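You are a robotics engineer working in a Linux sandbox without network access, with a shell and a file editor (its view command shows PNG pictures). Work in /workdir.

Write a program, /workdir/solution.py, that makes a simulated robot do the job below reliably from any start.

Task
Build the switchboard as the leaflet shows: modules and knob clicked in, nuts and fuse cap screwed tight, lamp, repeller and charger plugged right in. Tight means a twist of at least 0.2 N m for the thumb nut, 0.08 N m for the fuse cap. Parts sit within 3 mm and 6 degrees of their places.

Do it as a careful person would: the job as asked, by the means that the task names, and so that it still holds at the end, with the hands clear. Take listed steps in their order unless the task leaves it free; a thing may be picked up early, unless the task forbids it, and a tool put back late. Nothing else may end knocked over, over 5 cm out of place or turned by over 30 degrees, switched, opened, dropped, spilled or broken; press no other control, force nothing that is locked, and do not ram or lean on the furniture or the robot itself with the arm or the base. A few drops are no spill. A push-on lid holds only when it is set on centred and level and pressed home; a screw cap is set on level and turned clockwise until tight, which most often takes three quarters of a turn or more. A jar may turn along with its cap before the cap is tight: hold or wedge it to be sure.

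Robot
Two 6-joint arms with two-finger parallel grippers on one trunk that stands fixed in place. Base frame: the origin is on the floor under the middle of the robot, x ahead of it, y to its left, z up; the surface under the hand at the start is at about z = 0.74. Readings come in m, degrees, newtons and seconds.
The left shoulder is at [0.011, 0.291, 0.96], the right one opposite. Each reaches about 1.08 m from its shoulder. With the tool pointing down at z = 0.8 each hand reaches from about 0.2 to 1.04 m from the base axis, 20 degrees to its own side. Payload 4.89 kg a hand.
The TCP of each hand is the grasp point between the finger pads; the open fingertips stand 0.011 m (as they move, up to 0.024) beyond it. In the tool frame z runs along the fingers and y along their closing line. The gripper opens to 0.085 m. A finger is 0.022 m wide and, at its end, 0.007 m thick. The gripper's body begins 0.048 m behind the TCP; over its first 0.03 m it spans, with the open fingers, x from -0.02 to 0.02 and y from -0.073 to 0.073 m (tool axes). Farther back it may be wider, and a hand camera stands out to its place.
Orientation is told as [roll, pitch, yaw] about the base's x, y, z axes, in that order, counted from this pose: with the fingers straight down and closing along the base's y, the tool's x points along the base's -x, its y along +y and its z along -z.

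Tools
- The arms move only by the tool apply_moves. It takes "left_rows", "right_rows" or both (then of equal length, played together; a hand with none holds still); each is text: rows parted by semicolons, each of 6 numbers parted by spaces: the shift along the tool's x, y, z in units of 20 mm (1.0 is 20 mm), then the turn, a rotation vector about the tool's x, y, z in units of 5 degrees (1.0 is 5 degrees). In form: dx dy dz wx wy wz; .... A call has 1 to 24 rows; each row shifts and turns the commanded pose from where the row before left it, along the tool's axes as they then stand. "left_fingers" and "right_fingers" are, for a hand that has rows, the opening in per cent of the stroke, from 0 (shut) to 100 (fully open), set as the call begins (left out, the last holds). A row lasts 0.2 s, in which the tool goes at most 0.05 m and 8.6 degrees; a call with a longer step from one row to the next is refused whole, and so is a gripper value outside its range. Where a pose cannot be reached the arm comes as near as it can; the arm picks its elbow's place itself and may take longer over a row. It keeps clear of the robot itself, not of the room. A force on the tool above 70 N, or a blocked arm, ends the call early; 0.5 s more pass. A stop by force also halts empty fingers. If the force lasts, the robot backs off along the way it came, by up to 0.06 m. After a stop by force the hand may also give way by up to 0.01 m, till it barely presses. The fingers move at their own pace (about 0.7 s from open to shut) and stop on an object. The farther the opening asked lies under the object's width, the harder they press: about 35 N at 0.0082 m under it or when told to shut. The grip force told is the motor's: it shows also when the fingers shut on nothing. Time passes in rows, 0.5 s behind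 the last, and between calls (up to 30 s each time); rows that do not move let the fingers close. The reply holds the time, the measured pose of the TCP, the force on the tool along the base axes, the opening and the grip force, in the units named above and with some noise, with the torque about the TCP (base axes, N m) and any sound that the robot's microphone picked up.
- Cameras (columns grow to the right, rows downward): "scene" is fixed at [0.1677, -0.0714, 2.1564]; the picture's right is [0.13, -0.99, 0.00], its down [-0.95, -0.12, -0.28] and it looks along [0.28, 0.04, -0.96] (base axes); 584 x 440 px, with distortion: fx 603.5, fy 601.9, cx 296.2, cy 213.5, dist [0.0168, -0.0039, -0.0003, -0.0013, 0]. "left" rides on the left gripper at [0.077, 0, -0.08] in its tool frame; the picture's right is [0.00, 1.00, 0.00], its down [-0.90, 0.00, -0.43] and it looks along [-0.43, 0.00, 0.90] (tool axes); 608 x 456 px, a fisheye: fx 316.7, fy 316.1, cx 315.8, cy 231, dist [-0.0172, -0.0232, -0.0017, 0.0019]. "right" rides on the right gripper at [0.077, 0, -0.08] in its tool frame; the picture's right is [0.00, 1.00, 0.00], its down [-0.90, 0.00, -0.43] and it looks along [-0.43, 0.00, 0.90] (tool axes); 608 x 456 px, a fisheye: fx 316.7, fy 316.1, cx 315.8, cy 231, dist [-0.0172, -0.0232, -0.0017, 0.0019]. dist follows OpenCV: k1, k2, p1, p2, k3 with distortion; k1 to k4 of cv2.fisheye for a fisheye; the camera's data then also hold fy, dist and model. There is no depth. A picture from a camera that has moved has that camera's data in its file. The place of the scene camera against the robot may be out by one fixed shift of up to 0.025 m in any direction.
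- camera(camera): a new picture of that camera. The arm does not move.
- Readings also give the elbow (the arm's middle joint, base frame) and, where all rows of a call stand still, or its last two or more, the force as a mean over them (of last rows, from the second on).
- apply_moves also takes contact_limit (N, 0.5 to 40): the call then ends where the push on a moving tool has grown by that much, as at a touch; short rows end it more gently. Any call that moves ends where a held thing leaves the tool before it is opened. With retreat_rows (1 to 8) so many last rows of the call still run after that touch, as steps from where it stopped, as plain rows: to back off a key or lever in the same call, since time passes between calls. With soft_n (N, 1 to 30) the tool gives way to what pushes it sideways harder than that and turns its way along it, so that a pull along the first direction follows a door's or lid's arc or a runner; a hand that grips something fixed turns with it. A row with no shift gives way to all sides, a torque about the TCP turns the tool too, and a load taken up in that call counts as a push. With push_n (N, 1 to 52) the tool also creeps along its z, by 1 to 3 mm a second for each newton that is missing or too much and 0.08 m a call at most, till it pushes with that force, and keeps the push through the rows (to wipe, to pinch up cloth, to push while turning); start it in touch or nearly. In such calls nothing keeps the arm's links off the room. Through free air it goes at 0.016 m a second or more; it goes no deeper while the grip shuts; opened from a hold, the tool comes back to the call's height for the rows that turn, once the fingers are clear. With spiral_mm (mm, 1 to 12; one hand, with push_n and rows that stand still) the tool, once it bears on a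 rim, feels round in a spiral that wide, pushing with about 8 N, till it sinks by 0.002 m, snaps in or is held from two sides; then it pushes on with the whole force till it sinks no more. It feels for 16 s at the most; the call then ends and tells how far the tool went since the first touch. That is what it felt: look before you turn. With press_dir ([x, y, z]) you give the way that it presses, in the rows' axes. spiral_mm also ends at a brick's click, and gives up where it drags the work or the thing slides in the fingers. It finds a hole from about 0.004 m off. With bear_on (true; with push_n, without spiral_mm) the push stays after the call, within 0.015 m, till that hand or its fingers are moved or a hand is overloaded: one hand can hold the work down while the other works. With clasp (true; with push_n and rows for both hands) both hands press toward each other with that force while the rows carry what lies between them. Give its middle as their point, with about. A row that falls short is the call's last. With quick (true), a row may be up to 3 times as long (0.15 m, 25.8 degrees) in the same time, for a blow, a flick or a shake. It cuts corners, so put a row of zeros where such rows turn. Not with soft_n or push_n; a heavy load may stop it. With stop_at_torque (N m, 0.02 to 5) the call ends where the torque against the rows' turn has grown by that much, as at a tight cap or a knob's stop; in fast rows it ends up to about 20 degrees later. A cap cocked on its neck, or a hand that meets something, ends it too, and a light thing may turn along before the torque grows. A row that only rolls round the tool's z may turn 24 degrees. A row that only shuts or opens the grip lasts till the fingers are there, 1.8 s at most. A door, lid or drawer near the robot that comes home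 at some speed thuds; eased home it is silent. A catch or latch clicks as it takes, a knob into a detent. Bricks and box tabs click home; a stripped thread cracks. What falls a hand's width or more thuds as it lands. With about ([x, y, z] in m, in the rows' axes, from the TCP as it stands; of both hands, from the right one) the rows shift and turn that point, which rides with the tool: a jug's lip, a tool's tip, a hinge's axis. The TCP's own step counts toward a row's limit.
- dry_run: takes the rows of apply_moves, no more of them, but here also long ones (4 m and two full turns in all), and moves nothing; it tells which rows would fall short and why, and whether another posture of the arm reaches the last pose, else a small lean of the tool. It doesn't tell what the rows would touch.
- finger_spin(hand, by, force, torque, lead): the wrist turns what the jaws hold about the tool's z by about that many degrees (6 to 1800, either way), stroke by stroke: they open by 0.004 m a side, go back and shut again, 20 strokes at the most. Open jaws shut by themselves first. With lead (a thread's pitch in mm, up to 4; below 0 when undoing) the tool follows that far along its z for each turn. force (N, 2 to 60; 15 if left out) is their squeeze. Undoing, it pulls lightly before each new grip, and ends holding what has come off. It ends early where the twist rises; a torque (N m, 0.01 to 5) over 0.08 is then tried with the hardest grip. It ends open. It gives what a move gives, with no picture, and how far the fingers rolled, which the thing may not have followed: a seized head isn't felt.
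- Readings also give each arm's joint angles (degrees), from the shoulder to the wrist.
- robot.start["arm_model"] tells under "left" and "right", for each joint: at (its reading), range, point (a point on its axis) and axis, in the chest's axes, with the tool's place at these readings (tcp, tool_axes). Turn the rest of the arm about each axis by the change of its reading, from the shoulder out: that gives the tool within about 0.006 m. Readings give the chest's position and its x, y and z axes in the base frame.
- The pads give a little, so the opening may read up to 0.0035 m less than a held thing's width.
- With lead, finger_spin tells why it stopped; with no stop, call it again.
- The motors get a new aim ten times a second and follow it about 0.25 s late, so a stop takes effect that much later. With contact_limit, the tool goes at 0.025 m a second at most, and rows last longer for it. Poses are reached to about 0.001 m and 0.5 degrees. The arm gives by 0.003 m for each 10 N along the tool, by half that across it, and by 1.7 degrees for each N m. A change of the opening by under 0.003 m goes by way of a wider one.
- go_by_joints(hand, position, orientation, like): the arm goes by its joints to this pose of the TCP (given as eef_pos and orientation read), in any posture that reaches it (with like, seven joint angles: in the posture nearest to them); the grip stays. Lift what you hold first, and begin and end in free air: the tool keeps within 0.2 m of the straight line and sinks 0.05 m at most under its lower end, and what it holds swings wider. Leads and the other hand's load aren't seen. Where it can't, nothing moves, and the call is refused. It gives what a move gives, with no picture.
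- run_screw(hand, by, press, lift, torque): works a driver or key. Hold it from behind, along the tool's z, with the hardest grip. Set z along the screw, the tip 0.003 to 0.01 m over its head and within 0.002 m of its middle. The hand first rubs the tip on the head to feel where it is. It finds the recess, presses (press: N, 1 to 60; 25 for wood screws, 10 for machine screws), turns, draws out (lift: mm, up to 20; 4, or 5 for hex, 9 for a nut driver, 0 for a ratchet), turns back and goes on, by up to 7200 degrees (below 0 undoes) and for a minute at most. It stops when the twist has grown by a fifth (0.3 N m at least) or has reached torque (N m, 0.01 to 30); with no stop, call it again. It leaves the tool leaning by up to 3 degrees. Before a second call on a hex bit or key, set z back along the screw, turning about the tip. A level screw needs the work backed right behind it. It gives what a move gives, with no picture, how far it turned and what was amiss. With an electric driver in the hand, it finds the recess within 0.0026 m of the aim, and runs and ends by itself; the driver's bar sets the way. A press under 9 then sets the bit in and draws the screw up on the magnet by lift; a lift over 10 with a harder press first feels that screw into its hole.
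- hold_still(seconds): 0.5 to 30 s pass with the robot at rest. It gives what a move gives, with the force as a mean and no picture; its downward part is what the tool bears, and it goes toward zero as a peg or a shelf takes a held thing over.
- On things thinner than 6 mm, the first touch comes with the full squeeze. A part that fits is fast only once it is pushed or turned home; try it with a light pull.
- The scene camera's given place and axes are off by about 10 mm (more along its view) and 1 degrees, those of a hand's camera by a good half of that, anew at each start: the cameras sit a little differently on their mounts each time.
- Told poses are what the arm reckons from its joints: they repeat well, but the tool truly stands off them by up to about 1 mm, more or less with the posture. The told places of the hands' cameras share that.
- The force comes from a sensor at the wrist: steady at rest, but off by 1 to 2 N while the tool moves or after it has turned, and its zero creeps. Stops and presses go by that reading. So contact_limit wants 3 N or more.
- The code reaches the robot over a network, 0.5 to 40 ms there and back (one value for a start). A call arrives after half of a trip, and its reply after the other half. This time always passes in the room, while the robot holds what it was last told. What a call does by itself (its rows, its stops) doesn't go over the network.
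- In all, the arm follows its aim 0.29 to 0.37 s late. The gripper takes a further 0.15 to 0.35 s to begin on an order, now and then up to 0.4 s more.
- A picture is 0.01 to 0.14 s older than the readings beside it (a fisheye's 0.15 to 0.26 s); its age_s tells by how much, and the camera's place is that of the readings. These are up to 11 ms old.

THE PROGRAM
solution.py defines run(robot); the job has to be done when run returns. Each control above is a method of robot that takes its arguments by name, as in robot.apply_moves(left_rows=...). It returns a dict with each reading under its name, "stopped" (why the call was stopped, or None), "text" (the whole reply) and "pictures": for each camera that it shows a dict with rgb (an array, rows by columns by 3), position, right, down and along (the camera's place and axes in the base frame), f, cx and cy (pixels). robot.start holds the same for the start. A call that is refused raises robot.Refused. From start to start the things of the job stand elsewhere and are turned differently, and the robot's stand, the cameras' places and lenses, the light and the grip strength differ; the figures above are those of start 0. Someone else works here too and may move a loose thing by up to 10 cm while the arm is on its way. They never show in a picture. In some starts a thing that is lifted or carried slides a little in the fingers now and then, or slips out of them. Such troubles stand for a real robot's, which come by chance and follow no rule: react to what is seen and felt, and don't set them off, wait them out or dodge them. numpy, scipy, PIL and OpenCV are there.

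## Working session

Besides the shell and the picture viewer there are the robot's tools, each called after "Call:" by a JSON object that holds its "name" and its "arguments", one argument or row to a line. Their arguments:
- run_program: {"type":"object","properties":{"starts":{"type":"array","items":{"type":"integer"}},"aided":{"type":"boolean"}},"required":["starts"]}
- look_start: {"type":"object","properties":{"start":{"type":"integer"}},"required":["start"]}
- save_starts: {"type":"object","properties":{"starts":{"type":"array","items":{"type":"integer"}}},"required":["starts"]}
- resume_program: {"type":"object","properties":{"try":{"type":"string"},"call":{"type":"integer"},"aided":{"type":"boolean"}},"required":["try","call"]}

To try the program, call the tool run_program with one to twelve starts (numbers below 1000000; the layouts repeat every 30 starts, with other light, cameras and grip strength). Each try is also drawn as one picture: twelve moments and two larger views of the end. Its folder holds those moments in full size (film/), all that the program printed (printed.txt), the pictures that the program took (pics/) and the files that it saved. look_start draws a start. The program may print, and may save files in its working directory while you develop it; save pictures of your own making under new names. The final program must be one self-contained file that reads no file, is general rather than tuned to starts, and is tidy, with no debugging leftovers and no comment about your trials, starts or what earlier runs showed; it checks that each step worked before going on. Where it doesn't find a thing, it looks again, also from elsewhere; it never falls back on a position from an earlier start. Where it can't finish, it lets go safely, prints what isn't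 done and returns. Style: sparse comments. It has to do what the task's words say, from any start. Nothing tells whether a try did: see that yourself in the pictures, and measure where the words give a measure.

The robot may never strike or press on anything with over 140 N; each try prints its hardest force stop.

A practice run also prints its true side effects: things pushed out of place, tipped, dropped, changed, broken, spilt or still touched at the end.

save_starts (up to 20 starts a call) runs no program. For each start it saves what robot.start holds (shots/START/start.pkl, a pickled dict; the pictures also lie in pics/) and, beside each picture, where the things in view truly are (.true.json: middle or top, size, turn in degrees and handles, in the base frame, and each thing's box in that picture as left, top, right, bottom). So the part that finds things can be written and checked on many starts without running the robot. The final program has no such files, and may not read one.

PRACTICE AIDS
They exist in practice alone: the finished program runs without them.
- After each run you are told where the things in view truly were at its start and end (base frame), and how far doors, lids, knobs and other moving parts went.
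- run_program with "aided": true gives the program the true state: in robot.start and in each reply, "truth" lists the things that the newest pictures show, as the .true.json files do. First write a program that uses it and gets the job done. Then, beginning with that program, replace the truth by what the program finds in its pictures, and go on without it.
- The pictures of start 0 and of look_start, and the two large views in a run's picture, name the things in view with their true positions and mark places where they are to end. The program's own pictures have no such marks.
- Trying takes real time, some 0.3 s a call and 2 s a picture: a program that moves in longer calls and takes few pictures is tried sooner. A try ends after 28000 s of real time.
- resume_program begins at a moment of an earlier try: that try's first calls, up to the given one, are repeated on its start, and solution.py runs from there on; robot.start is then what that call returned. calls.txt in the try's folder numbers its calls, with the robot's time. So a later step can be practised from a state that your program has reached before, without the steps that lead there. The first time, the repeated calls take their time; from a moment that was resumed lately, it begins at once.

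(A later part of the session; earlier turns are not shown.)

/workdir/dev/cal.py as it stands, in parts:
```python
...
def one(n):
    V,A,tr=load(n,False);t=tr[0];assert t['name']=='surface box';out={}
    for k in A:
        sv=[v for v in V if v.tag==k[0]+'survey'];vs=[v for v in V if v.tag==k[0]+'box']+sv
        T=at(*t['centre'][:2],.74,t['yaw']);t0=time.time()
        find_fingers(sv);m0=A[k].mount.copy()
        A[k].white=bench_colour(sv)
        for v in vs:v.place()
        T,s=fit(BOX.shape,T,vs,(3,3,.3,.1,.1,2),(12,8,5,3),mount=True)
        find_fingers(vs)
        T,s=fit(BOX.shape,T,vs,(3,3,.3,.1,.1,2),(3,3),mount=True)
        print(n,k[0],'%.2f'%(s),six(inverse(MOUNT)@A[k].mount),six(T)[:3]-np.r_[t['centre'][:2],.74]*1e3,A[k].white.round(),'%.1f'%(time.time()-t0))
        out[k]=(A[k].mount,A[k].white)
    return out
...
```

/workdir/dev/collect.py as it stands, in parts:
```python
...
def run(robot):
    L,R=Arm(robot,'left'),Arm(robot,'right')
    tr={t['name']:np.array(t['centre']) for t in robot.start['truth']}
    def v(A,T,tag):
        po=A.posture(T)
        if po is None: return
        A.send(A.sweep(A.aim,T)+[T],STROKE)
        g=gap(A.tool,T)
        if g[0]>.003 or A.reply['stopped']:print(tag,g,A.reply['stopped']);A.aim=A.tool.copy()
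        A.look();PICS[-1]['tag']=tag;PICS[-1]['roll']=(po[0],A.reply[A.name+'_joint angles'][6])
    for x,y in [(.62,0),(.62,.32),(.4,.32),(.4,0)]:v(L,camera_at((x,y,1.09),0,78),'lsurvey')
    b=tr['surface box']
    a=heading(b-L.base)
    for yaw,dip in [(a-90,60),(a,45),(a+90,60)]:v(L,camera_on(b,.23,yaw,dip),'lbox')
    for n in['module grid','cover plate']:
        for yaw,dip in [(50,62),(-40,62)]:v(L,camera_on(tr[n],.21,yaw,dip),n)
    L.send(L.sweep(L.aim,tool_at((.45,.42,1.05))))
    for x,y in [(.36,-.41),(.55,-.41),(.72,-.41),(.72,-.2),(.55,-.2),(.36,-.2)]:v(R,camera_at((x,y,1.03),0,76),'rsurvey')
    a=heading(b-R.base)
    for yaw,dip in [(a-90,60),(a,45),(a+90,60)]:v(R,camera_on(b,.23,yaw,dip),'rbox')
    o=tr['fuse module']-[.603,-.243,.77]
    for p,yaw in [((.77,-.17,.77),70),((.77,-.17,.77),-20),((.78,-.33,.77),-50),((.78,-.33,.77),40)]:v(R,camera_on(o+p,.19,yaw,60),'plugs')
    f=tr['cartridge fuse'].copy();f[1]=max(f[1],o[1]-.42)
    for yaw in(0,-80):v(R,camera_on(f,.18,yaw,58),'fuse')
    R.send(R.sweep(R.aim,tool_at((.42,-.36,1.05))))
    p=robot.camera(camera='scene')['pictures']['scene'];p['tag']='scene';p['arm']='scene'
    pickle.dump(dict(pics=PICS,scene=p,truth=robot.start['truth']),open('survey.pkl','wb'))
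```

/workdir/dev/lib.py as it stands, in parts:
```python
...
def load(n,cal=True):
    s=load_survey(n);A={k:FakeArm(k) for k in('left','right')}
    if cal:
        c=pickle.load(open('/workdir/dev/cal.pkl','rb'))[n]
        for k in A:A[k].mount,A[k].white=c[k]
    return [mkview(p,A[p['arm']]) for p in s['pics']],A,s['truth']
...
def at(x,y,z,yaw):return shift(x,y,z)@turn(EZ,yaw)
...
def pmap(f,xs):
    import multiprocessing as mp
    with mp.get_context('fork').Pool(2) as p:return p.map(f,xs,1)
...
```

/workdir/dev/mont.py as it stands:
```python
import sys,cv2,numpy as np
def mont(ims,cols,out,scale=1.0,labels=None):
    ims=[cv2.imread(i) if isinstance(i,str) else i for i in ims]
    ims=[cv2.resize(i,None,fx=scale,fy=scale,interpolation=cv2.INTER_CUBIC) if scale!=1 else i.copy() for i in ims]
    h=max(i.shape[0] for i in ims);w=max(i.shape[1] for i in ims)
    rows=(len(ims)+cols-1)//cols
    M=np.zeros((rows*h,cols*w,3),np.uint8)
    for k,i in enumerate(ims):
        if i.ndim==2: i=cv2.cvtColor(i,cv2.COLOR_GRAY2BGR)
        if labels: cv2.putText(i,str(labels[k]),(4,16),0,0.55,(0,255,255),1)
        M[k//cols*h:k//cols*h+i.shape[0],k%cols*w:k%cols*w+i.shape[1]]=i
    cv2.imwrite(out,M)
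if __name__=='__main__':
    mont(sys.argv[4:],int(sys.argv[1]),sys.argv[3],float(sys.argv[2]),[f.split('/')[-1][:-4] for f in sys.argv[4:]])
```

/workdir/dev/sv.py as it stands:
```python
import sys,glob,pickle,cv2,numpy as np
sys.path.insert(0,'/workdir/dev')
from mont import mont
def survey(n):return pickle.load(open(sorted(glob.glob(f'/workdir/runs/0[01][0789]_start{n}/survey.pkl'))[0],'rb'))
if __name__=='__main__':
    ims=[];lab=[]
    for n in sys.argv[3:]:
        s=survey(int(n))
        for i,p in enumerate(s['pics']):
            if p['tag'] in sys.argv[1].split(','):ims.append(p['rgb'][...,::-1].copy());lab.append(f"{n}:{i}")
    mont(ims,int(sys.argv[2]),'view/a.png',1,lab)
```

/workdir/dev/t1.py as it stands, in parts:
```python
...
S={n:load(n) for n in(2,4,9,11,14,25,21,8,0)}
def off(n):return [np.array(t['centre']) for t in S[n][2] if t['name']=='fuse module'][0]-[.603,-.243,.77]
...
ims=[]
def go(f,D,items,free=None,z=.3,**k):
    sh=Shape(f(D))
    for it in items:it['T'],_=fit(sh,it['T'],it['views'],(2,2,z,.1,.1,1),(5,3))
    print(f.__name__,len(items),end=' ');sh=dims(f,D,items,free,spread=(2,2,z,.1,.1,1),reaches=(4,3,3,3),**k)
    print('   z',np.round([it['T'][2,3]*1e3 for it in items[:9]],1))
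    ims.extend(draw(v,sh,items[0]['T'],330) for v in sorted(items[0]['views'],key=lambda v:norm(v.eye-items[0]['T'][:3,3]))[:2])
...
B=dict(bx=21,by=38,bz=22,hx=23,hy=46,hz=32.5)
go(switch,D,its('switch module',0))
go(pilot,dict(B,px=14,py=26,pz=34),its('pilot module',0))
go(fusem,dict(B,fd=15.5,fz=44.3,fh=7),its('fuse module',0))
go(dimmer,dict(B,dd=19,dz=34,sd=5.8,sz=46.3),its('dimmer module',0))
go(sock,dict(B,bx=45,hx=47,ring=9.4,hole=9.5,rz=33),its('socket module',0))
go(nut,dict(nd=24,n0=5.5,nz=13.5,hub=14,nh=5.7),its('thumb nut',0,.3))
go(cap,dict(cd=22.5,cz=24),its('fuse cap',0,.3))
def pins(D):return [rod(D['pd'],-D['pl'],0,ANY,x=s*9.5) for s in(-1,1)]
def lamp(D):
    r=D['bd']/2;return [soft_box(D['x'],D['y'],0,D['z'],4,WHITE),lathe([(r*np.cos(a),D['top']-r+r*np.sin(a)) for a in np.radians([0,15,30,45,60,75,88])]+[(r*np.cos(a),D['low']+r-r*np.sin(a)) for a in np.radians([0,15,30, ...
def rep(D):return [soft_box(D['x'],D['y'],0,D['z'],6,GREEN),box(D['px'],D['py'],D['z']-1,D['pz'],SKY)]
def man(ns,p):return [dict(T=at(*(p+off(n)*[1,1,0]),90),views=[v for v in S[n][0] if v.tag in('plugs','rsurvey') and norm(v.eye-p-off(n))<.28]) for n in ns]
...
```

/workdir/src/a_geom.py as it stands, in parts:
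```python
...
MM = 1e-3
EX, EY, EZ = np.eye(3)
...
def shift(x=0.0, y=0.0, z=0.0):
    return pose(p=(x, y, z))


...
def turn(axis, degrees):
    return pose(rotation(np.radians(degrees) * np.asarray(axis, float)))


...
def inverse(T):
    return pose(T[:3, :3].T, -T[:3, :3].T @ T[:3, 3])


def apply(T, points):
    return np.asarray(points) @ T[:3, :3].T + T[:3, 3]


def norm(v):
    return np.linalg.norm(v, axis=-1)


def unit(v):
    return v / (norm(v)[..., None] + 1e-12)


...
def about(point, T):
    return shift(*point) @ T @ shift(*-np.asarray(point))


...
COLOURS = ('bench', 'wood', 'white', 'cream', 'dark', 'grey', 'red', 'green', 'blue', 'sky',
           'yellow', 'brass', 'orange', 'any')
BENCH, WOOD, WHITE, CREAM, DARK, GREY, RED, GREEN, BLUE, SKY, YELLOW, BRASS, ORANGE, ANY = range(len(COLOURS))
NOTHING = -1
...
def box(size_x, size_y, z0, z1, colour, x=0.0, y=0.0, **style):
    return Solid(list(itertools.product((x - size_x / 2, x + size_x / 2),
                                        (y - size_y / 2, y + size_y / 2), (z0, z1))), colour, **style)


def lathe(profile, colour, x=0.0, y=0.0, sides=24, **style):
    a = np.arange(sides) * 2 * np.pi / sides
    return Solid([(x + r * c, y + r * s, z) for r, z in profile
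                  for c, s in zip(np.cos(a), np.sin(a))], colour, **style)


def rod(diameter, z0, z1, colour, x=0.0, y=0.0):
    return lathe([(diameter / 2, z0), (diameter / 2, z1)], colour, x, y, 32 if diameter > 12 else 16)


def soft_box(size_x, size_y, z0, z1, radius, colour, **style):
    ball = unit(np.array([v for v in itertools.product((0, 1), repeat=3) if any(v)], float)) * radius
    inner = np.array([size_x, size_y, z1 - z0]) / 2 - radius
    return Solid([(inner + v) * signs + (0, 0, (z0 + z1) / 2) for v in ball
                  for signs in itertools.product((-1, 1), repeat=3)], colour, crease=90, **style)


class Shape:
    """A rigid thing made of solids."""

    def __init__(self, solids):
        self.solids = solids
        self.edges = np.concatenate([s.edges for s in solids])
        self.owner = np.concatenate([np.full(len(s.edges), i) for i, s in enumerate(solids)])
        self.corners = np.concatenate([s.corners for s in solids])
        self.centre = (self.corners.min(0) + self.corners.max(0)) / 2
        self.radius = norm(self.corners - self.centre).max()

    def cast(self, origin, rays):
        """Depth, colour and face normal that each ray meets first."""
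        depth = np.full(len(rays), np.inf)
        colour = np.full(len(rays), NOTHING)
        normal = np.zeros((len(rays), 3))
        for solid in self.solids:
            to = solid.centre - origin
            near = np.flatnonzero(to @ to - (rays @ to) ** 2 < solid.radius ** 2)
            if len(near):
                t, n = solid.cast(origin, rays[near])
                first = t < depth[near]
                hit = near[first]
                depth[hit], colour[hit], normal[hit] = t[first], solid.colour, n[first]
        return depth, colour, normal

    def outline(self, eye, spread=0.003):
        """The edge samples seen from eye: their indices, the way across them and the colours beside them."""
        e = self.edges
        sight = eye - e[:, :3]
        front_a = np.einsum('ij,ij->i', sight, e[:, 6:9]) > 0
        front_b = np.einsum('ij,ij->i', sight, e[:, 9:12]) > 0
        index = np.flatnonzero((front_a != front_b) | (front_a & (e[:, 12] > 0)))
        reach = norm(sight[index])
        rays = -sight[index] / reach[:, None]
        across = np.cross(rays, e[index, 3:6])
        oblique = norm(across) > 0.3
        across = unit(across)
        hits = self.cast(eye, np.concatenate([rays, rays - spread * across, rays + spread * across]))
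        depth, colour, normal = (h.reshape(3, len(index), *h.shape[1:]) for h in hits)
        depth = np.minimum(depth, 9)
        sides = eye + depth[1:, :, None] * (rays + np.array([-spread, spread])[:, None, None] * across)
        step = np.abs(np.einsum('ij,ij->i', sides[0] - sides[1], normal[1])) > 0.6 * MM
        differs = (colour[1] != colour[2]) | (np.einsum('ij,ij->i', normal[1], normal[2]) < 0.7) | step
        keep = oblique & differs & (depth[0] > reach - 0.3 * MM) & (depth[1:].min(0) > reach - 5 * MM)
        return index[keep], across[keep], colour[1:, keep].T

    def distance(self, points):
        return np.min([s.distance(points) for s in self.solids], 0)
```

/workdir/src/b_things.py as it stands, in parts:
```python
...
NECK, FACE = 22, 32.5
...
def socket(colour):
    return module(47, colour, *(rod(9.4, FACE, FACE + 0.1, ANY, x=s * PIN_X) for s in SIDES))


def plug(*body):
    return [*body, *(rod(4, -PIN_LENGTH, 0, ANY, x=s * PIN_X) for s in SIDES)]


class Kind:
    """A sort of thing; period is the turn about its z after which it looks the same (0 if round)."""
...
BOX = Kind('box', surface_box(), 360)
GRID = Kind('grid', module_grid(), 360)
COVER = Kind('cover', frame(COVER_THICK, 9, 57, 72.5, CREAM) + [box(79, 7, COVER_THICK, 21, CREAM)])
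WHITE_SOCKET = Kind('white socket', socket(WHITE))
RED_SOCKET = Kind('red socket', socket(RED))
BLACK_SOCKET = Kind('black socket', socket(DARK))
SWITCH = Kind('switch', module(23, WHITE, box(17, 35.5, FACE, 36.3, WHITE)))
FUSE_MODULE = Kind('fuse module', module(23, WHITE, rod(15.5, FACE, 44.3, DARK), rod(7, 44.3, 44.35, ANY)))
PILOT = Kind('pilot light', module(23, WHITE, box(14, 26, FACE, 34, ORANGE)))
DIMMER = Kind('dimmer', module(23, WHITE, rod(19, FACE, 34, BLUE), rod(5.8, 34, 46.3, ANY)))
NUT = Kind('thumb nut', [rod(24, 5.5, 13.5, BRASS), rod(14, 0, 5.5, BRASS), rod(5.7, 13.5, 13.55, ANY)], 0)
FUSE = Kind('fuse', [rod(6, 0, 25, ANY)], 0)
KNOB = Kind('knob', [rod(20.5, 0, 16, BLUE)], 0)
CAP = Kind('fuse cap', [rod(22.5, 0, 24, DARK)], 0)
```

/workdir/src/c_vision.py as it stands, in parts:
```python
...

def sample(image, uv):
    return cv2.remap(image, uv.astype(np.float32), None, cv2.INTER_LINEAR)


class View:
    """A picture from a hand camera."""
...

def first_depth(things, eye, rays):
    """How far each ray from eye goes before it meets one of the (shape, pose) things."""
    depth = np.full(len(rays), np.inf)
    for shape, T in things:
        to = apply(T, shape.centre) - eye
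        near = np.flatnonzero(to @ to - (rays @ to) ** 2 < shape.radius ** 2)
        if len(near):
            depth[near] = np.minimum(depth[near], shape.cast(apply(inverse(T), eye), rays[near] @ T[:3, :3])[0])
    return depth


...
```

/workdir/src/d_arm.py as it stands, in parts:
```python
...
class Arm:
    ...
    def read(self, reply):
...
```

View /workdir/view/a.png

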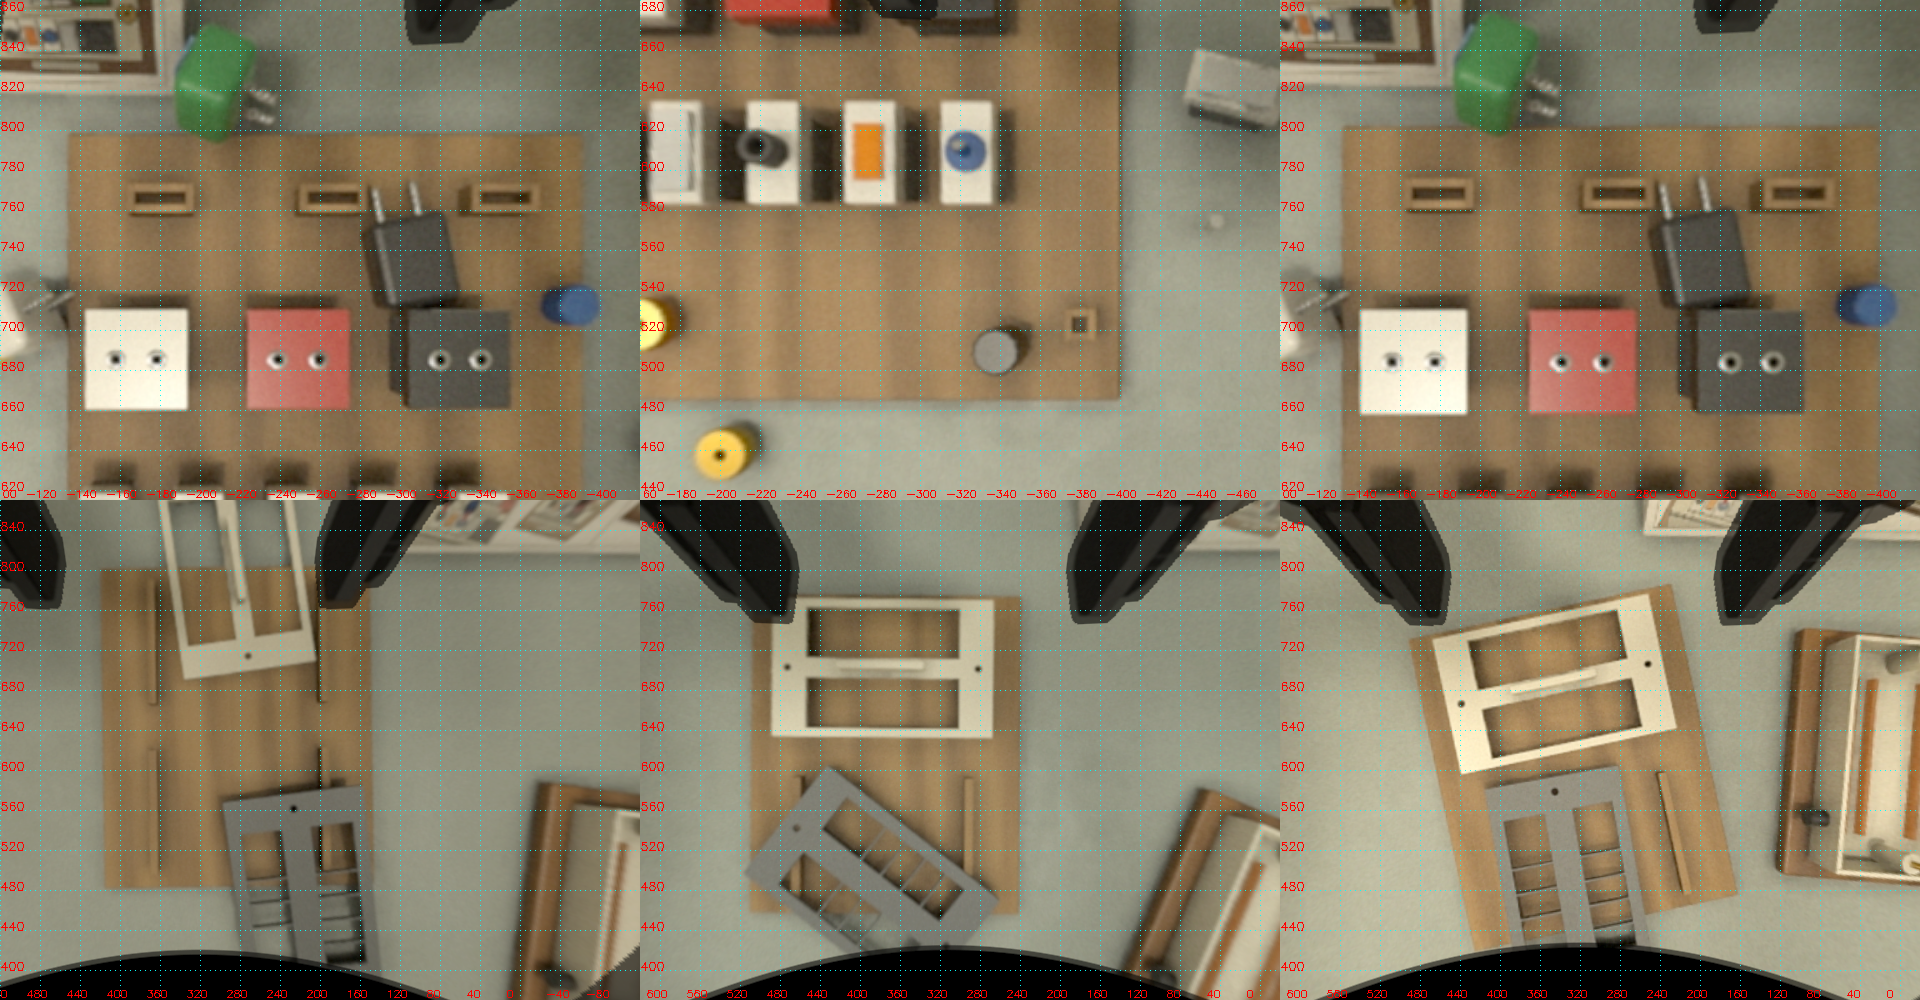

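```bash
cd /workdir; python - <<'E'
s=open('dev/t1.py').read()
a=s.index("go(switch");b=s.index("def pins")
s=s[:a]+s[b:]
a=s.index("go(lamp")
s=s[:a].replace("(5,3))","(10,6,4,3))").replace("reaches=(4,3,3,3)","reaches=(8,6,4,4,3,3,3)").replace("def go(f,D,items,free=None,z=.3,**k)","def go(f,D,items,free=None,z=.3,a=.1,**k)").replace("z,.1,.1,1)","z,a,a,max(a,1))")+'''
def tray(D):
    s=[box(D['X'],D['Y'],0,8,WOOD,pitch=5)]
    for y in(-85,0,85):s+=[box(D['hx'],D['hy'],8,D['hz'],WOOD,x=D['cx'],y=y),box(D['ix'],D['iy'],D['hz'],D['hz']+.05,ANY,x=D['cx'],y=y)]
    return s+[box(D['fx'],D['fx'],8,D['fz'],WOOD,x=D['fcx'],y=D['fcy']),box(D['fi'],D['fi'],D['fz'],D['fz']+.05,ANY,x=D['fcx'],y=D['fcy'])]
go(tray,dict(X=320,Y=270,hx=12,hy=31,hz=24,cx=123,ix=5,iy=24,fx=14,fz=18,fcx=-120,fcy=-115,fi=7),[dict(T=at(*(np.array([.643,-.265,.74])+off(n)*[1,1,0]),0),views=[v for v in S[n][0] if v.tag in('plugs','rsurvey','fuse')]) for n in(0,8)])
for it in 1,:pass
DL=dict(x=36,y=36,z=16,bd=30,top=46,low=10);DR=dict(x=42,y=36,z=24,px=30,py=22,pz=25)
go(lamp,DL,man([2,4,9,11,14,25],np.array([.766,-.18,.766])),z=2)
go(rep,DR,man([2,4,9,8,14,25],np.array([.766,-.265,.766])),z=2)
def one(n,T):return dict(T=T,views=[v for v in S[n][0] if v.tag in('plugs','rsurvey') and norm(v.eye-T[:3,3])<.3])
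def rep2(D):return rep(D)+pins(D)
def lamp2(D):return lamp(D)+pins(D)
def chg(D):return [soft_box(D['x'],D['y'],0,D['z'],4,DARK)]+pins(D)
def best(f,D,n,T):
    sh=Shape(f(D));it=one(n,T);rs=np.random.default_rng(0)
    r=[fit(sh,shift(*rs.normal(0,.004,2))@about(apply(T,sh.centre),turn(EZ,rs.normal(0,8)))@T,it['views'],(6,6,3,8,8,10),(12,8,5,3)) for _ in range(10)]
    it['T']=max(r,key=lambda x:x[1])[0];print(six(it['T']));return [it]
D=dict(DR,pd=4,pl=16);go(rep2,D,best(rep2,D,0,at(.815,-.218,.761,80)@turn(EY,90)),z=2,a=2)
D=dict(DL,pd=4,pl=16);go(lamp2,D,best(lamp2,D,8,at(*(np.array([.782,-.097,.758])+off(8)),28)@turn(EY,90)@turn(EZ,90)),z=2,a=2)
D=dict(x=36,y=26,z=40,pd=4,pl=16);go(chg,D,best(chg,D,21,at(*(np.array([.742,-.396,.757])+off(21)),8)@turn(EY,90)@turn(EZ,90))+best(chg,D,0,at(.755,-.298,.761,192)@turn(EY,90)@turn(EZ,90)),z=2,a=2)
mont(ims,6,'view/a.png')
'''
open('dev/t1.py','w').write(s)
E
python dev/t1.py
```

```text
tray 2 {'X': 319.45, 'Y': 269.34, 'hx': 13.94, 'hy': 32.95, 'hz': 24.69, 'cx': 123.18, 'ix': 5.97, 'iy': 25.02, 'fx': 15.58, 'fz': 17.07, 'fcx': -119.9, 'fcy': -115.42, 'fi': 7.78} support 0.715
   z [739.  739.7]
lamp 6 {'x': 31.82, 'y': 35.06, 'z': 18.05, 'bd': 30.35, 'top': 52.02, 'low': 8.58} support 0.570
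   z [766.8 767.5 765.  766.7 767.2 767.4]
rep 6 {'x': 40.92, 'y': 39.32, 'z': 30.46, 'px': 31.91, 'py': 19.87, 'pz': 32.15} support 0.816
   z [764.8 765.7 764.4 765.1 765.  764.6]
[ 814.87 -219.6   764.54  114.     78.18  179.59]
rep2 1 {'x': 41.83, 'y': 38.28, 'z': 28.96, 'px': 29.78, 'py': 20.56, 'pz': 31.69, 'pd': 1.98, 'pl': 15.78} support 0.693
   z [767.2]
[ 778.9  -204.46  759.47   90.82    1.72  120.84]
lamp2 1 {'x': 39.67, 'y': 34.57, 'z': 19.01, 'bd': 32.1, 'top': 52.5, 'low': 6.57, 'pd': 0.0, 'pl': 15.88} support 0.717
   z [756.9]
[ 748.29 -442.29  758.69   88.72   -4.07  100.49]
[ 755.53 -299.36  761.17   90.7     2.99  -79.59]
chg 2 {'x': 37.08, 'y': 24.05, 'z': 40.22, 'pd': 3.34, 'pl': 14.32} support 0.657
   z [759.9 761. ]
```

View /workdir/view/a.png

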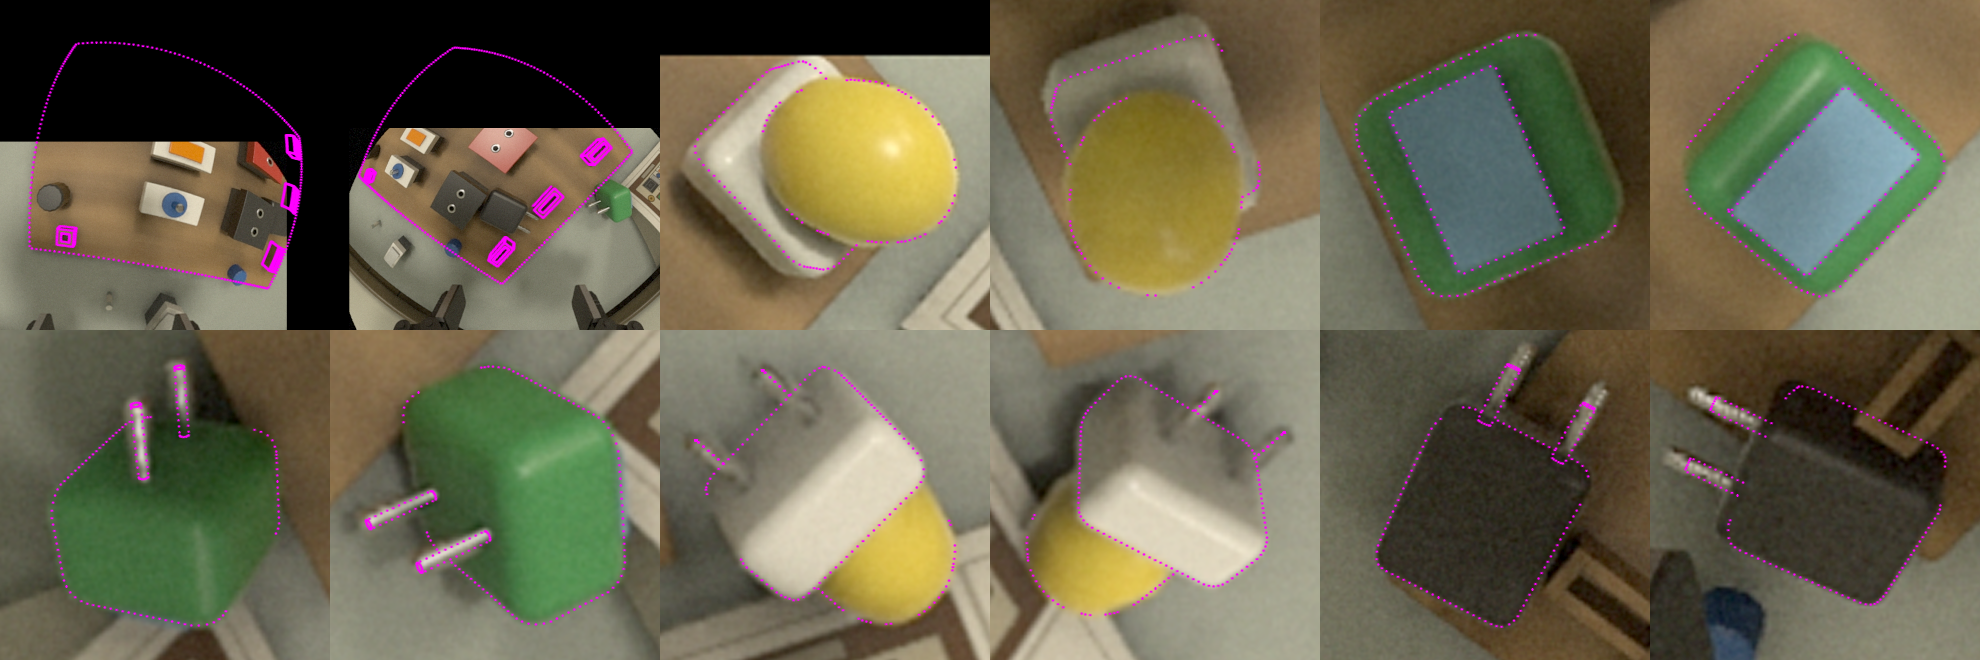

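```bash
cd /workdir; python - <<'E'
s=open('src/a_geom.py').read()
a=s.index("class Shape:")
s=s[:a]+'''class Shape:
    """A rigid thing made of solids."""

    def __init__(self, solids):
        self.solids = solids
        self.colours = np.array([s.colour for s in solids] + [NOTHING])
        self.edges = np.concatenate([s.edges for s in solids])
        self.owner = np.concatenate([np.full(len(s.edges), i) for i, s in enumerate(solids)])
        self.corners = np.concatenate([s.corners for s in solids])
        self.centre = (self.corners.min(0) + self.corners.max(0)) / 2
        self.radius = norm(self.corners - self.centre).max()

    def cast(self, origin, rays):
        """The depth, the solid's index (-1 for none) and the face normal that each ray meets first."""
        depth = np.full(len(rays), np.inf)
        which = np.full(len(rays), -1)
        normal = np.zeros((len(rays), 3))
        for i, solid in enumerate(self.solids):
            to = solid.centre - origin
            near = np.flatnonzero(to @ to - (rays @ to) ** 2 < solid.radius ** 2)
            if len(near):
                t, n = solid.cast(origin, rays[near])
                first = t < depth[near]
                hit = near[first]
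                depth[hit], which[hit], normal[hit] = t[first], i, n[first]
        return depth, which, normal

    def outline(self, eye, spread=0.003):
        """The edge samples seen from eye: their indices, the way across them and the colours beside them."""
        e = self.edges
        sight = eye - e[:, :3]
        front_a = np.einsum('ij,ij->i', sight, e[:, 6:9]) > 0
        front_b = np.einsum('ij,ij->i', sight, e[:, 9:12]) > 0
        index = np.flatnonzero((front_a != front_b) | (front_a & (e[:, 12] > 0)))
        reach = norm(sight[index])
        rays = -sight[index] / reach[:, None]
        across = np.cross(rays, e[index, 3:6])
        oblique = norm(across) > 0.3
        across = unit(across)
        fan = rays + np.array([0, -spread, spread])[:, None, None] * across
        depth, which, normal = (h.reshape(3, len(index), *h.shape[1:]) for h in self.cast(eye, fan.reshape(-1, 3)))
        depth, colour = np.minimum(depth, 9), self.colours[which]
        spots = eye + depth[..., None] * fan
        step = np.abs(np.einsum('ij,ij->i', spots[1] - spots[2], normal[1])) > 0.6 * MM
        differs = (colour[1] != colour[2]) | (np.einsum('ij,ij->i', normal[1], normal[2]) < 0.7) | step
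        clear = (which == self.owner[index]) | (depth > reach - np.array([[0.3], [5], [5]]) * MM)
        keep = oblique & differs & clear.all(0)
        return index[keep], across[keep], colour[1:, keep].T

    def distance(self, points):
        return np.min([s.distance(points) for s in self.solids], 0)
'''
open('src/a_geom.py','w').write(s)
s=open('src/b_things.py').read()
s=s.replace("9.5, 16","9.5, 18").replace("rod(15.5, FACE, 44.3, DARK), rod(7, 44.3, 44.35, ANY)","rod(15.8, FACE, 44, DARK), rod(7.4, 44, 44.05, ANY)").replace("FACE, 34, ORANGE","FACE, 33.6, ORANGE").replace("rod(19, FACE, 34, BLUE), rod(5.8, 34, 46.3, ANY)","rod(19.5, FACE, 33.7, BLUE), rod(5.8, 33.7, 46, ANY)").replace("rod(24, 5.5, 13.5, BRASS), rod(14, 0, 5.5, BRASS), rod(5.7, 13.5, 13.55, ANY)","rod(24.8, 4.5, 13.7, BRASS), rod(14, 0, 4.5, BRASS), rod(5.5, 13.7, 13.75, ANY)").replace("box(17, 35.5, FACE, 36.3, WHITE)","box(17.5, 35.8, FACE, 36.7, WHITE)").replace("rod(9.4, FACE, FACE + 0.1","rod(9, FACE, FACE + 0.2")
s+='''LAMP = Kind('lamp', plug(soft_box(40, 34, 0, 20, 4, WHITE), lathe(
    [(15.5 * np.cos(a), 30 + 22.5 * np.sin(a)) for a in np.radians(np.arange(-26, 90, 14))], YELLOW, crease=90)))
REPELLER = Kind('repeller', plug(soft_box(42, 38, 0, 30, 6, GREEN), box(32, 20, 29, 32, SKY)))
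CHARGER = Kind('charger', plug(soft_box(38, 25, 0, 42, 4, DARK)))
TRAY = Kind('parts tray', [box(320, 270, 0, 8, WOOD, pitch=5), box(16, 16, 8, 17, WOOD, -120, -115),
                           *(box(14, 33, 8, 24.5, WOOD, 123, y) for y in (-85, 0, 85))], 360)
'''
open('src/b_things.py','w').write(s)
E
cat >> dev/lib.py <<'E'
def room(tr):
    return [np.array(t['centre']) for t in tr if t['name']=='fuse module'][0]*[1,1,0]-[.603,-.243,0]
E
cat > dev/col.py <<'E'
from lib import *
View.agreement=lambda s,p,c:1
K={'surface box':BOX,'module grid':GRID,'cover plate':COVER,'switch module':SWITCH,'pilot module':PILOT,'dimmer module':DIMMER,'fuse module':FUSE_MODULE,'thumb nut':NUT,'fuse cap':CAP}
def one(n):
    V,A,tr=load(n);o=room(tr);th=[]
    so=sorted([t for t in tr if t['name']=='socket module'],key=lambda t:-t['centre'][1])
    for t in tr:
        k=K.get(t['name'])
        if t in so and len(so)==3:k=[WHITE_SOCKET,RED_SOCKET,BLACK_SOCKET][so.index(t)]
        if k and t['tilt']<5:th.append([k,at(*t['centre'],t['yaw'])@shift(*-k.shape.centre)])
    th.append([TRAY,at(*(np.array([.643,-.265,.74])+o),0)])
    if n in(1,2,4,9,11,14,25):th.append([LAMP,at(*(np.array([.766,-.18,.766])+o),90)])
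    if n in(1,2,4,9,8,14,25):th.append([REPELLER,at(*(np.array([.766,-.265,.766])+o),90)])
    for t in th:
        vs=sorted(V,key=lambda v:norm(v.eye-t[1][:3,3]))[:7];t[1],s=fit(t[0].shape,t[1],vs,(2,2,1,1,1,1),(5,3))
    out=[];rs=np.random.default_rng(n)
    for v in V:
        uv=np.stack(np.meshgrid(np.arange(0,608,2),np.arange(0,456,2)),-1).astype(float);r=v.rays(uv).reshape(-1,3)
        d=(.74-v.eye[2])/np.minimum(r[:,2],-1e-3);P=v.eye+d[:,None]*r-o;c=np.where((P[:,0]>.35)&(P[:,0]<.68)&(P[:,1]>-.55)&(P[:,1]<.05),BENCH,-1)
        for k,T in th:
            to=apply(T,k.shape.centre)-v.eye;near=np.flatnonzero(to@to-(r@to)**2<k.shape.radius**2)
            dd,w,_=k.shape.cast(apply(inverse(T),v.eye),r[near]@T[:3,:3]);m=dd<d[near];d[near[m]]=dd[m];c[near[m]]=k.shape.colours[w[m]]
        P=v.eye+d[:,None]*r-o;c[(c==WOOD)&(P[:,0]>.72)&(P[:,1]<-.1)]=-1
        c=c.reshape(228,304);ok=(ndimage.maximum_filter(c,3)==ndimage.minimum_filter(c,3))&(v.free[::2,::2]>.5)
        for j in range(ANY):
            px=v.image[::2,::2][ok&(c==j)]/v.arm.white
            if len(px):px=px[rs.integers(len(px),size=min(len(px),150))];out.append(np.c_[np.full(len(px),j),px,np.full(len(px),n)])
    return np.concatenate(out)
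X=np.concatenate(pmap(one,[0,1,2,3,4,8,9,10,11,13,14,16,19,21,25,27]));np.save('dev/col.npy',X)
E
time python dev/col.py; cat > dev/t2.py <<'E'
from lib import *
X=np.load('dev/col.npy');ims=[];lab=[]
def feat(p):
    l=np.log(p+.03);return np.c_[l[:,0]-l[:,1],l[:,2]-l[:,1],np.log(p.mean(1)+.03)]
for j in range(ANY):
    F=feat(X[X[:,0]==j,1:4]);print(COLOURS[j],len(F),*[np.percentile(F[:,i],[3,16,50,84,97]) for i in range(3)])
    m=np.median(F,0);R=.25 if j in(BENCH,WHITE,CREAM,DARK,GREY) else .8
    if R<.3:m[:2]=0
    row=[]
    for a,b,ra,rb in[(1,0,(m[1]-R,m[1]+R),(m[0]-R,m[0]+R)),(2,0,(-2.5,1),(m[0]-R,m[0]+R)),(2,1,(-2.5,1),(m[1]-R,m[1]+R))]:
        h=np.histogram2d(F[:,a],F[:,b],100,[ra,rb])[0][::-1];im=cv2.applyColorMap(cv2.resize((255*(h/h.max())**.35).astype(np.uint8),(200,200)),cv2.COLORMAP_JET);im[100,::4]=255;im[::4,100]=255;im[0]=im[:,0]=255;row.append(im)
    ims.append(np.hstack(row));lab.append(COLOURS[j])
mont(ims,3,'view/a.png',1,lab)
E
python dev/t2.py
```

```text
bench 56536 [-0.01 -0.01 -0.    0.01  0.01] [-0.05 -0.02 -0.    0.01  0.02] [-0.62 -0.32 -0.01  0.1   0.18]
wood 59333 [0.22 0.27 0.3  0.36 0.41] [-0.55 -0.44 -0.35 -0.26 -0.11] [-1.4  -0.93 -0.54 -0.33 -0.21]
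white 48510 [0.03 0.04 0.06 0.09 0.13] [-0.14 -0.05  0.02  0.04  0.07] [-0.66 -0.27  0.19  0.42  0.53]
cream 50762 [0.07 0.08 0.09 0.12 0.14] [-0.2  -0.16 -0.09 -0.05 -0.03] [-0.78 -0.48 -0.12  0.33  0.46]
dark 46259 [0.01 0.05 0.1  0.21 0.31] [-0.45 -0.28 -0.09  0.    0.05] [-2.13 -1.81 -1.43 -1.01 -0.38]
grey 18630 [0.01 0.02 0.03 0.09 0.27] [-0.36 -0.09  0.05  0.06  0.07] [-1.78 -0.98 -0.35 -0.22 -0.12]
red 26279 [0.38 0.59 1.05 1.23 1.35] [-0.65 -0.3  -0.15  0.    0.04] [-1.52 -1.02 -0.52 -0.09  0.15]
green 8643 [-0.75 -0.71 -0.63 -0.5  -0.34] [-0.9  -0.74 -0.61 -0.52 -0.37] [-1.56 -1.34 -0.98 -0.59 -0.33]
blue 4309 [-0.54 -0.47 -0.36 -0.2  -0.08] [0.33 0.45 0.56 0.61 0.64] [-0.93 -0.65 -0.49 -0.34 -0.13]
sky 6268 [-0.33 -0.32 -0.31 -0.3  -0.29] [0.22 0.24 0.28 0.3  0.3 ] [-0.64 -0.51 -0.14  0.08  0.13]
yellow 8975 [0.16 0.18 0.19 0.21 0.23] [-1.24 -1.13 -1.06 -0.95 -0.68] [-0.67 -0.45 -0.18  0.07  0.22]
brass 17030 [0.02 0.25 0.3  0.32 0.53] [-1.97 -1.39 -1.11 -0.87 -0.18] [-1.11 -0.82 -0.46  0.12  0.57]
orange 10100 [0.53 0.62 0.66 0.68 0.69] [-2.26 -1.87 -1.38 -0.93 -0.59] [-0.5  -0.3  -0.2  -0.11 -0.  ]
real	0m13.235s
user	0m24.470s
sys	0m1.072s
```

View /workdir/view/a.png

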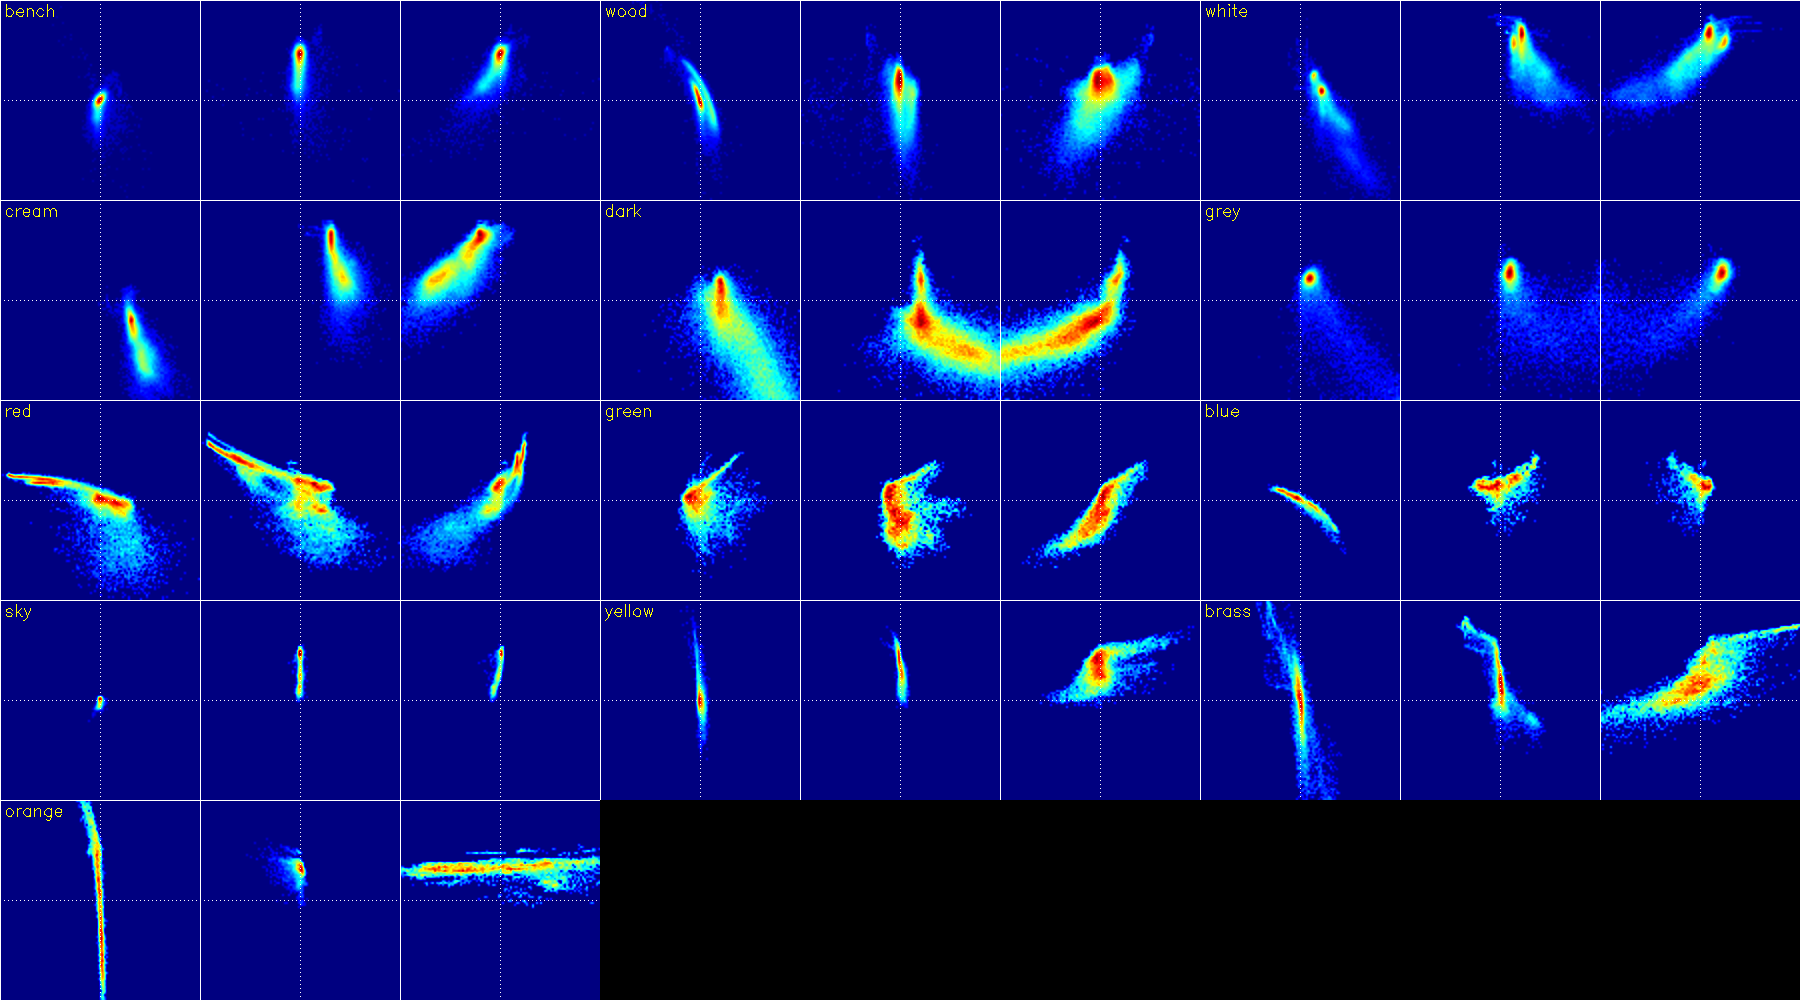

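```bash
cd /workdir; python - <<'E'
s=open('src/c_vision.py').read()
s=s.replace('''def sample(image, uv):''','''# Each colour from shade to glare, against the bench: log R/G, log B/G, log brightness, spreads of the first two.
TONES = {
    BENCH: [(0, -.07, -1, .014, .03), (0, -.02, -.35, .009, .016), (0, 0, .15, .008, .012)],
    WOOD: [(.37, -.5, -1.45, .05, .08), (.31, -.38, -.6, .035, .06), (.29, -.3, -.35, .035, .06),
           (.19, -.08, -.15, .03, .04)],
    WHITE: [(.11, -.15, -.8, .045, .06), (.07, -.02, -.2, .022, .035), (.055, .045, .4, .015, .022),
            (.02, .06, .6, .03, .05)],
    CREAM: [(.125, -.21, -.9, .03, .045), (.11, -.13, -.3, .02, .03), (.08, -.04, .45, .013, .022)],
    DARK: [(.28, -.42, -1.95, .06, .09), (.12, -.15, -1.85, .06, .08), (.05, -.02, -1.4, .03, .045),
           (.05, .01, -1, .018, .03), (.05, .05, -.1, .012, .02)],
    GREY: [(.18, -.28, -1.4, .07, .09), (.035, 0, -.9, .022, .035), (.025, .055, -.2, .01, .016)],
    RED: [(1.15, -.6, -1.5, .16, .15), (1.2, -.17, -.65, .15, .07), (.6, 0, -.15, .09, .04), (.25, .05, .3, .05, .03)],
    GREEN: [(-.55, -.85, -1.6, .13, .12), (-.66, -.58, -.7, .08, .08), (-.25, -.2, -.1, .06, .06)],
    BLUE: [(-.4, .3, -1.6, .16, .17), (-.55, .62, -.75, .12, .09), (-.3, .5, -.45, .08, .07), (-.08, .26, 0, .05, .06)],
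    SKY: [(-.31, .15, -1, .05, .07), (-.31, .29, .15, .025, .03)],
    YELLOW: [(.22, -1.25, -1, .04, .17), (.19, -1.05, 0, .022, .11), (.13, -.55, .3, .025, .12)],
    BRASS: [(.48, -1.8, -1.2, .13, .35), (.31, -1.2, -.6, .035, .25), (.28, -.95, .2, .035, .13),
            (.05, -.55, .45, .05, .15), (.02, -.12, .62, .03, .07)],
    ORANGE: [(.68, -2.3, -.4, .05, .3), (.65, -.9, -.2, .05, .2), (.5, -.45, 0, .05, .1)],
}


@functools.cache
def colour_table():
    """For each tint and brightness, how much (-1 to 1) it speaks for each colour."""
    u, v, light = np.meshgrid(0.06 * np.sinh((np.arange(96) - 46) / 12), 0.08 * np.sinh((np.arange(96) - 54) / 12),
                              np.arange(32) / 10 - 2.4, indexing='ij', sparse=True)
    density = np.zeros((ANY + 1, 96, 96, 32))
    for colour, knots in TONES.items():
        line = np.concatenate([np.linspace(a, b, 12) for a, b in zip(knots, knots[1:])])
        for u0, v0, light0, du, dv in line:
            density[colour] += (np.exp(-0.5 * ((u - u0) / du) ** 2) / du * np.exp(-0.5 * ((v - v0) / dv) ** 2) / dv
                                * np.exp(-0.5 * ((light - light0) / 0.2) ** 2) / len(line))
    ground = density[BENCH] + density[WOOD]
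    things = density.sum(0) - ground
    against = np.array([density[WOOD] + things, density[BENCH] + things] + [ground + 0.03 * things] * (ANY - 1))
    table = (density - against) / (density + against + 0.3)
    table[ANY] = np.minimum(0.3, -0.3 * table[:2].max(0))
    return np.moveaxis(table, 0, -1).astype(np.float32)


def sample(image, uv):''')
s=s.replace('''

def first_depth(''','''
    def votes(self, rgb):
        """How much pixels speak for each colour."""
        level = rgb / self.arm.white.astype(np.float32) + 0.03
        u = np.arcsinh(np.log(level[..., 0] / level[..., 1]) / 0.06) * 12 + 46.5
        v = np.arcsinh(np.log(level[..., 2] / level[..., 1]) / 0.08) * 12 + 54.5
        light = np.log(level.mean(-1)) * 10 + 24.5
        return colour_table()[u.clip(0, 95).astype(int), v.clip(0, 95).astype(int), light.clip(0, 31).astype(int)]

    def agreement(self, profile, colours):
        """How well the colours on the two sides of each step suit those of the shape."""
        votes = self.votes(profile)
        rows = np.arange(len(colours))
        result = 1.0
        for side, own, other in ((votes[:, :-10], *colours.T), (votes[:, 10:], *colours.T[::-1])):
            known = ((own != NOTHING) & (own != ANY))[:, None]
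            outside = ((own == NOTHING) & (other != ANY))[:, None]
            result = result * (1 + 0.8 * known * np.minimum(side[rows, :, own], 0)
                               - 0.4 * outside * np.maximum(side[rows, :, other], 0))
        return result


def first_depth(''')
open('src/c_vision.py','w').write(s)
E
cat >> dev/lib.py <<'E'
PAL=np.array([(90,110,90),(30,60,100),(255,255,255),(170,220,240),(0,0,0),(160,130,130),(0,0,255),(0,200,0),(255,0,0),(255,220,100),(0,255,255),(0,170,200),(0,120,255),(255,0,255)],np.uint8)
def classes(v):
    w=v.votes(v.image);c=w[...,:ANY].argmax(-1);c[w[...,:ANY].max(-1)<.2]=ANY;return PAL[c]
E
cat > dev/t2.py <<'E'
from lib import *
t=time.time();colour_table();print(time.time()-t)
ims=[]
for n,i in[(0,12),(0,21),(13,13),(19,12),(21,22),(9,1)]:
    V,A,tr=load(n);ims+=[V[i].rgb[...,::-1].copy(),classes(V[i])]
mont(ims,4,'view/a.png',.85)
E
python dev/t2.py
```

```text
0.27285194396972656
```

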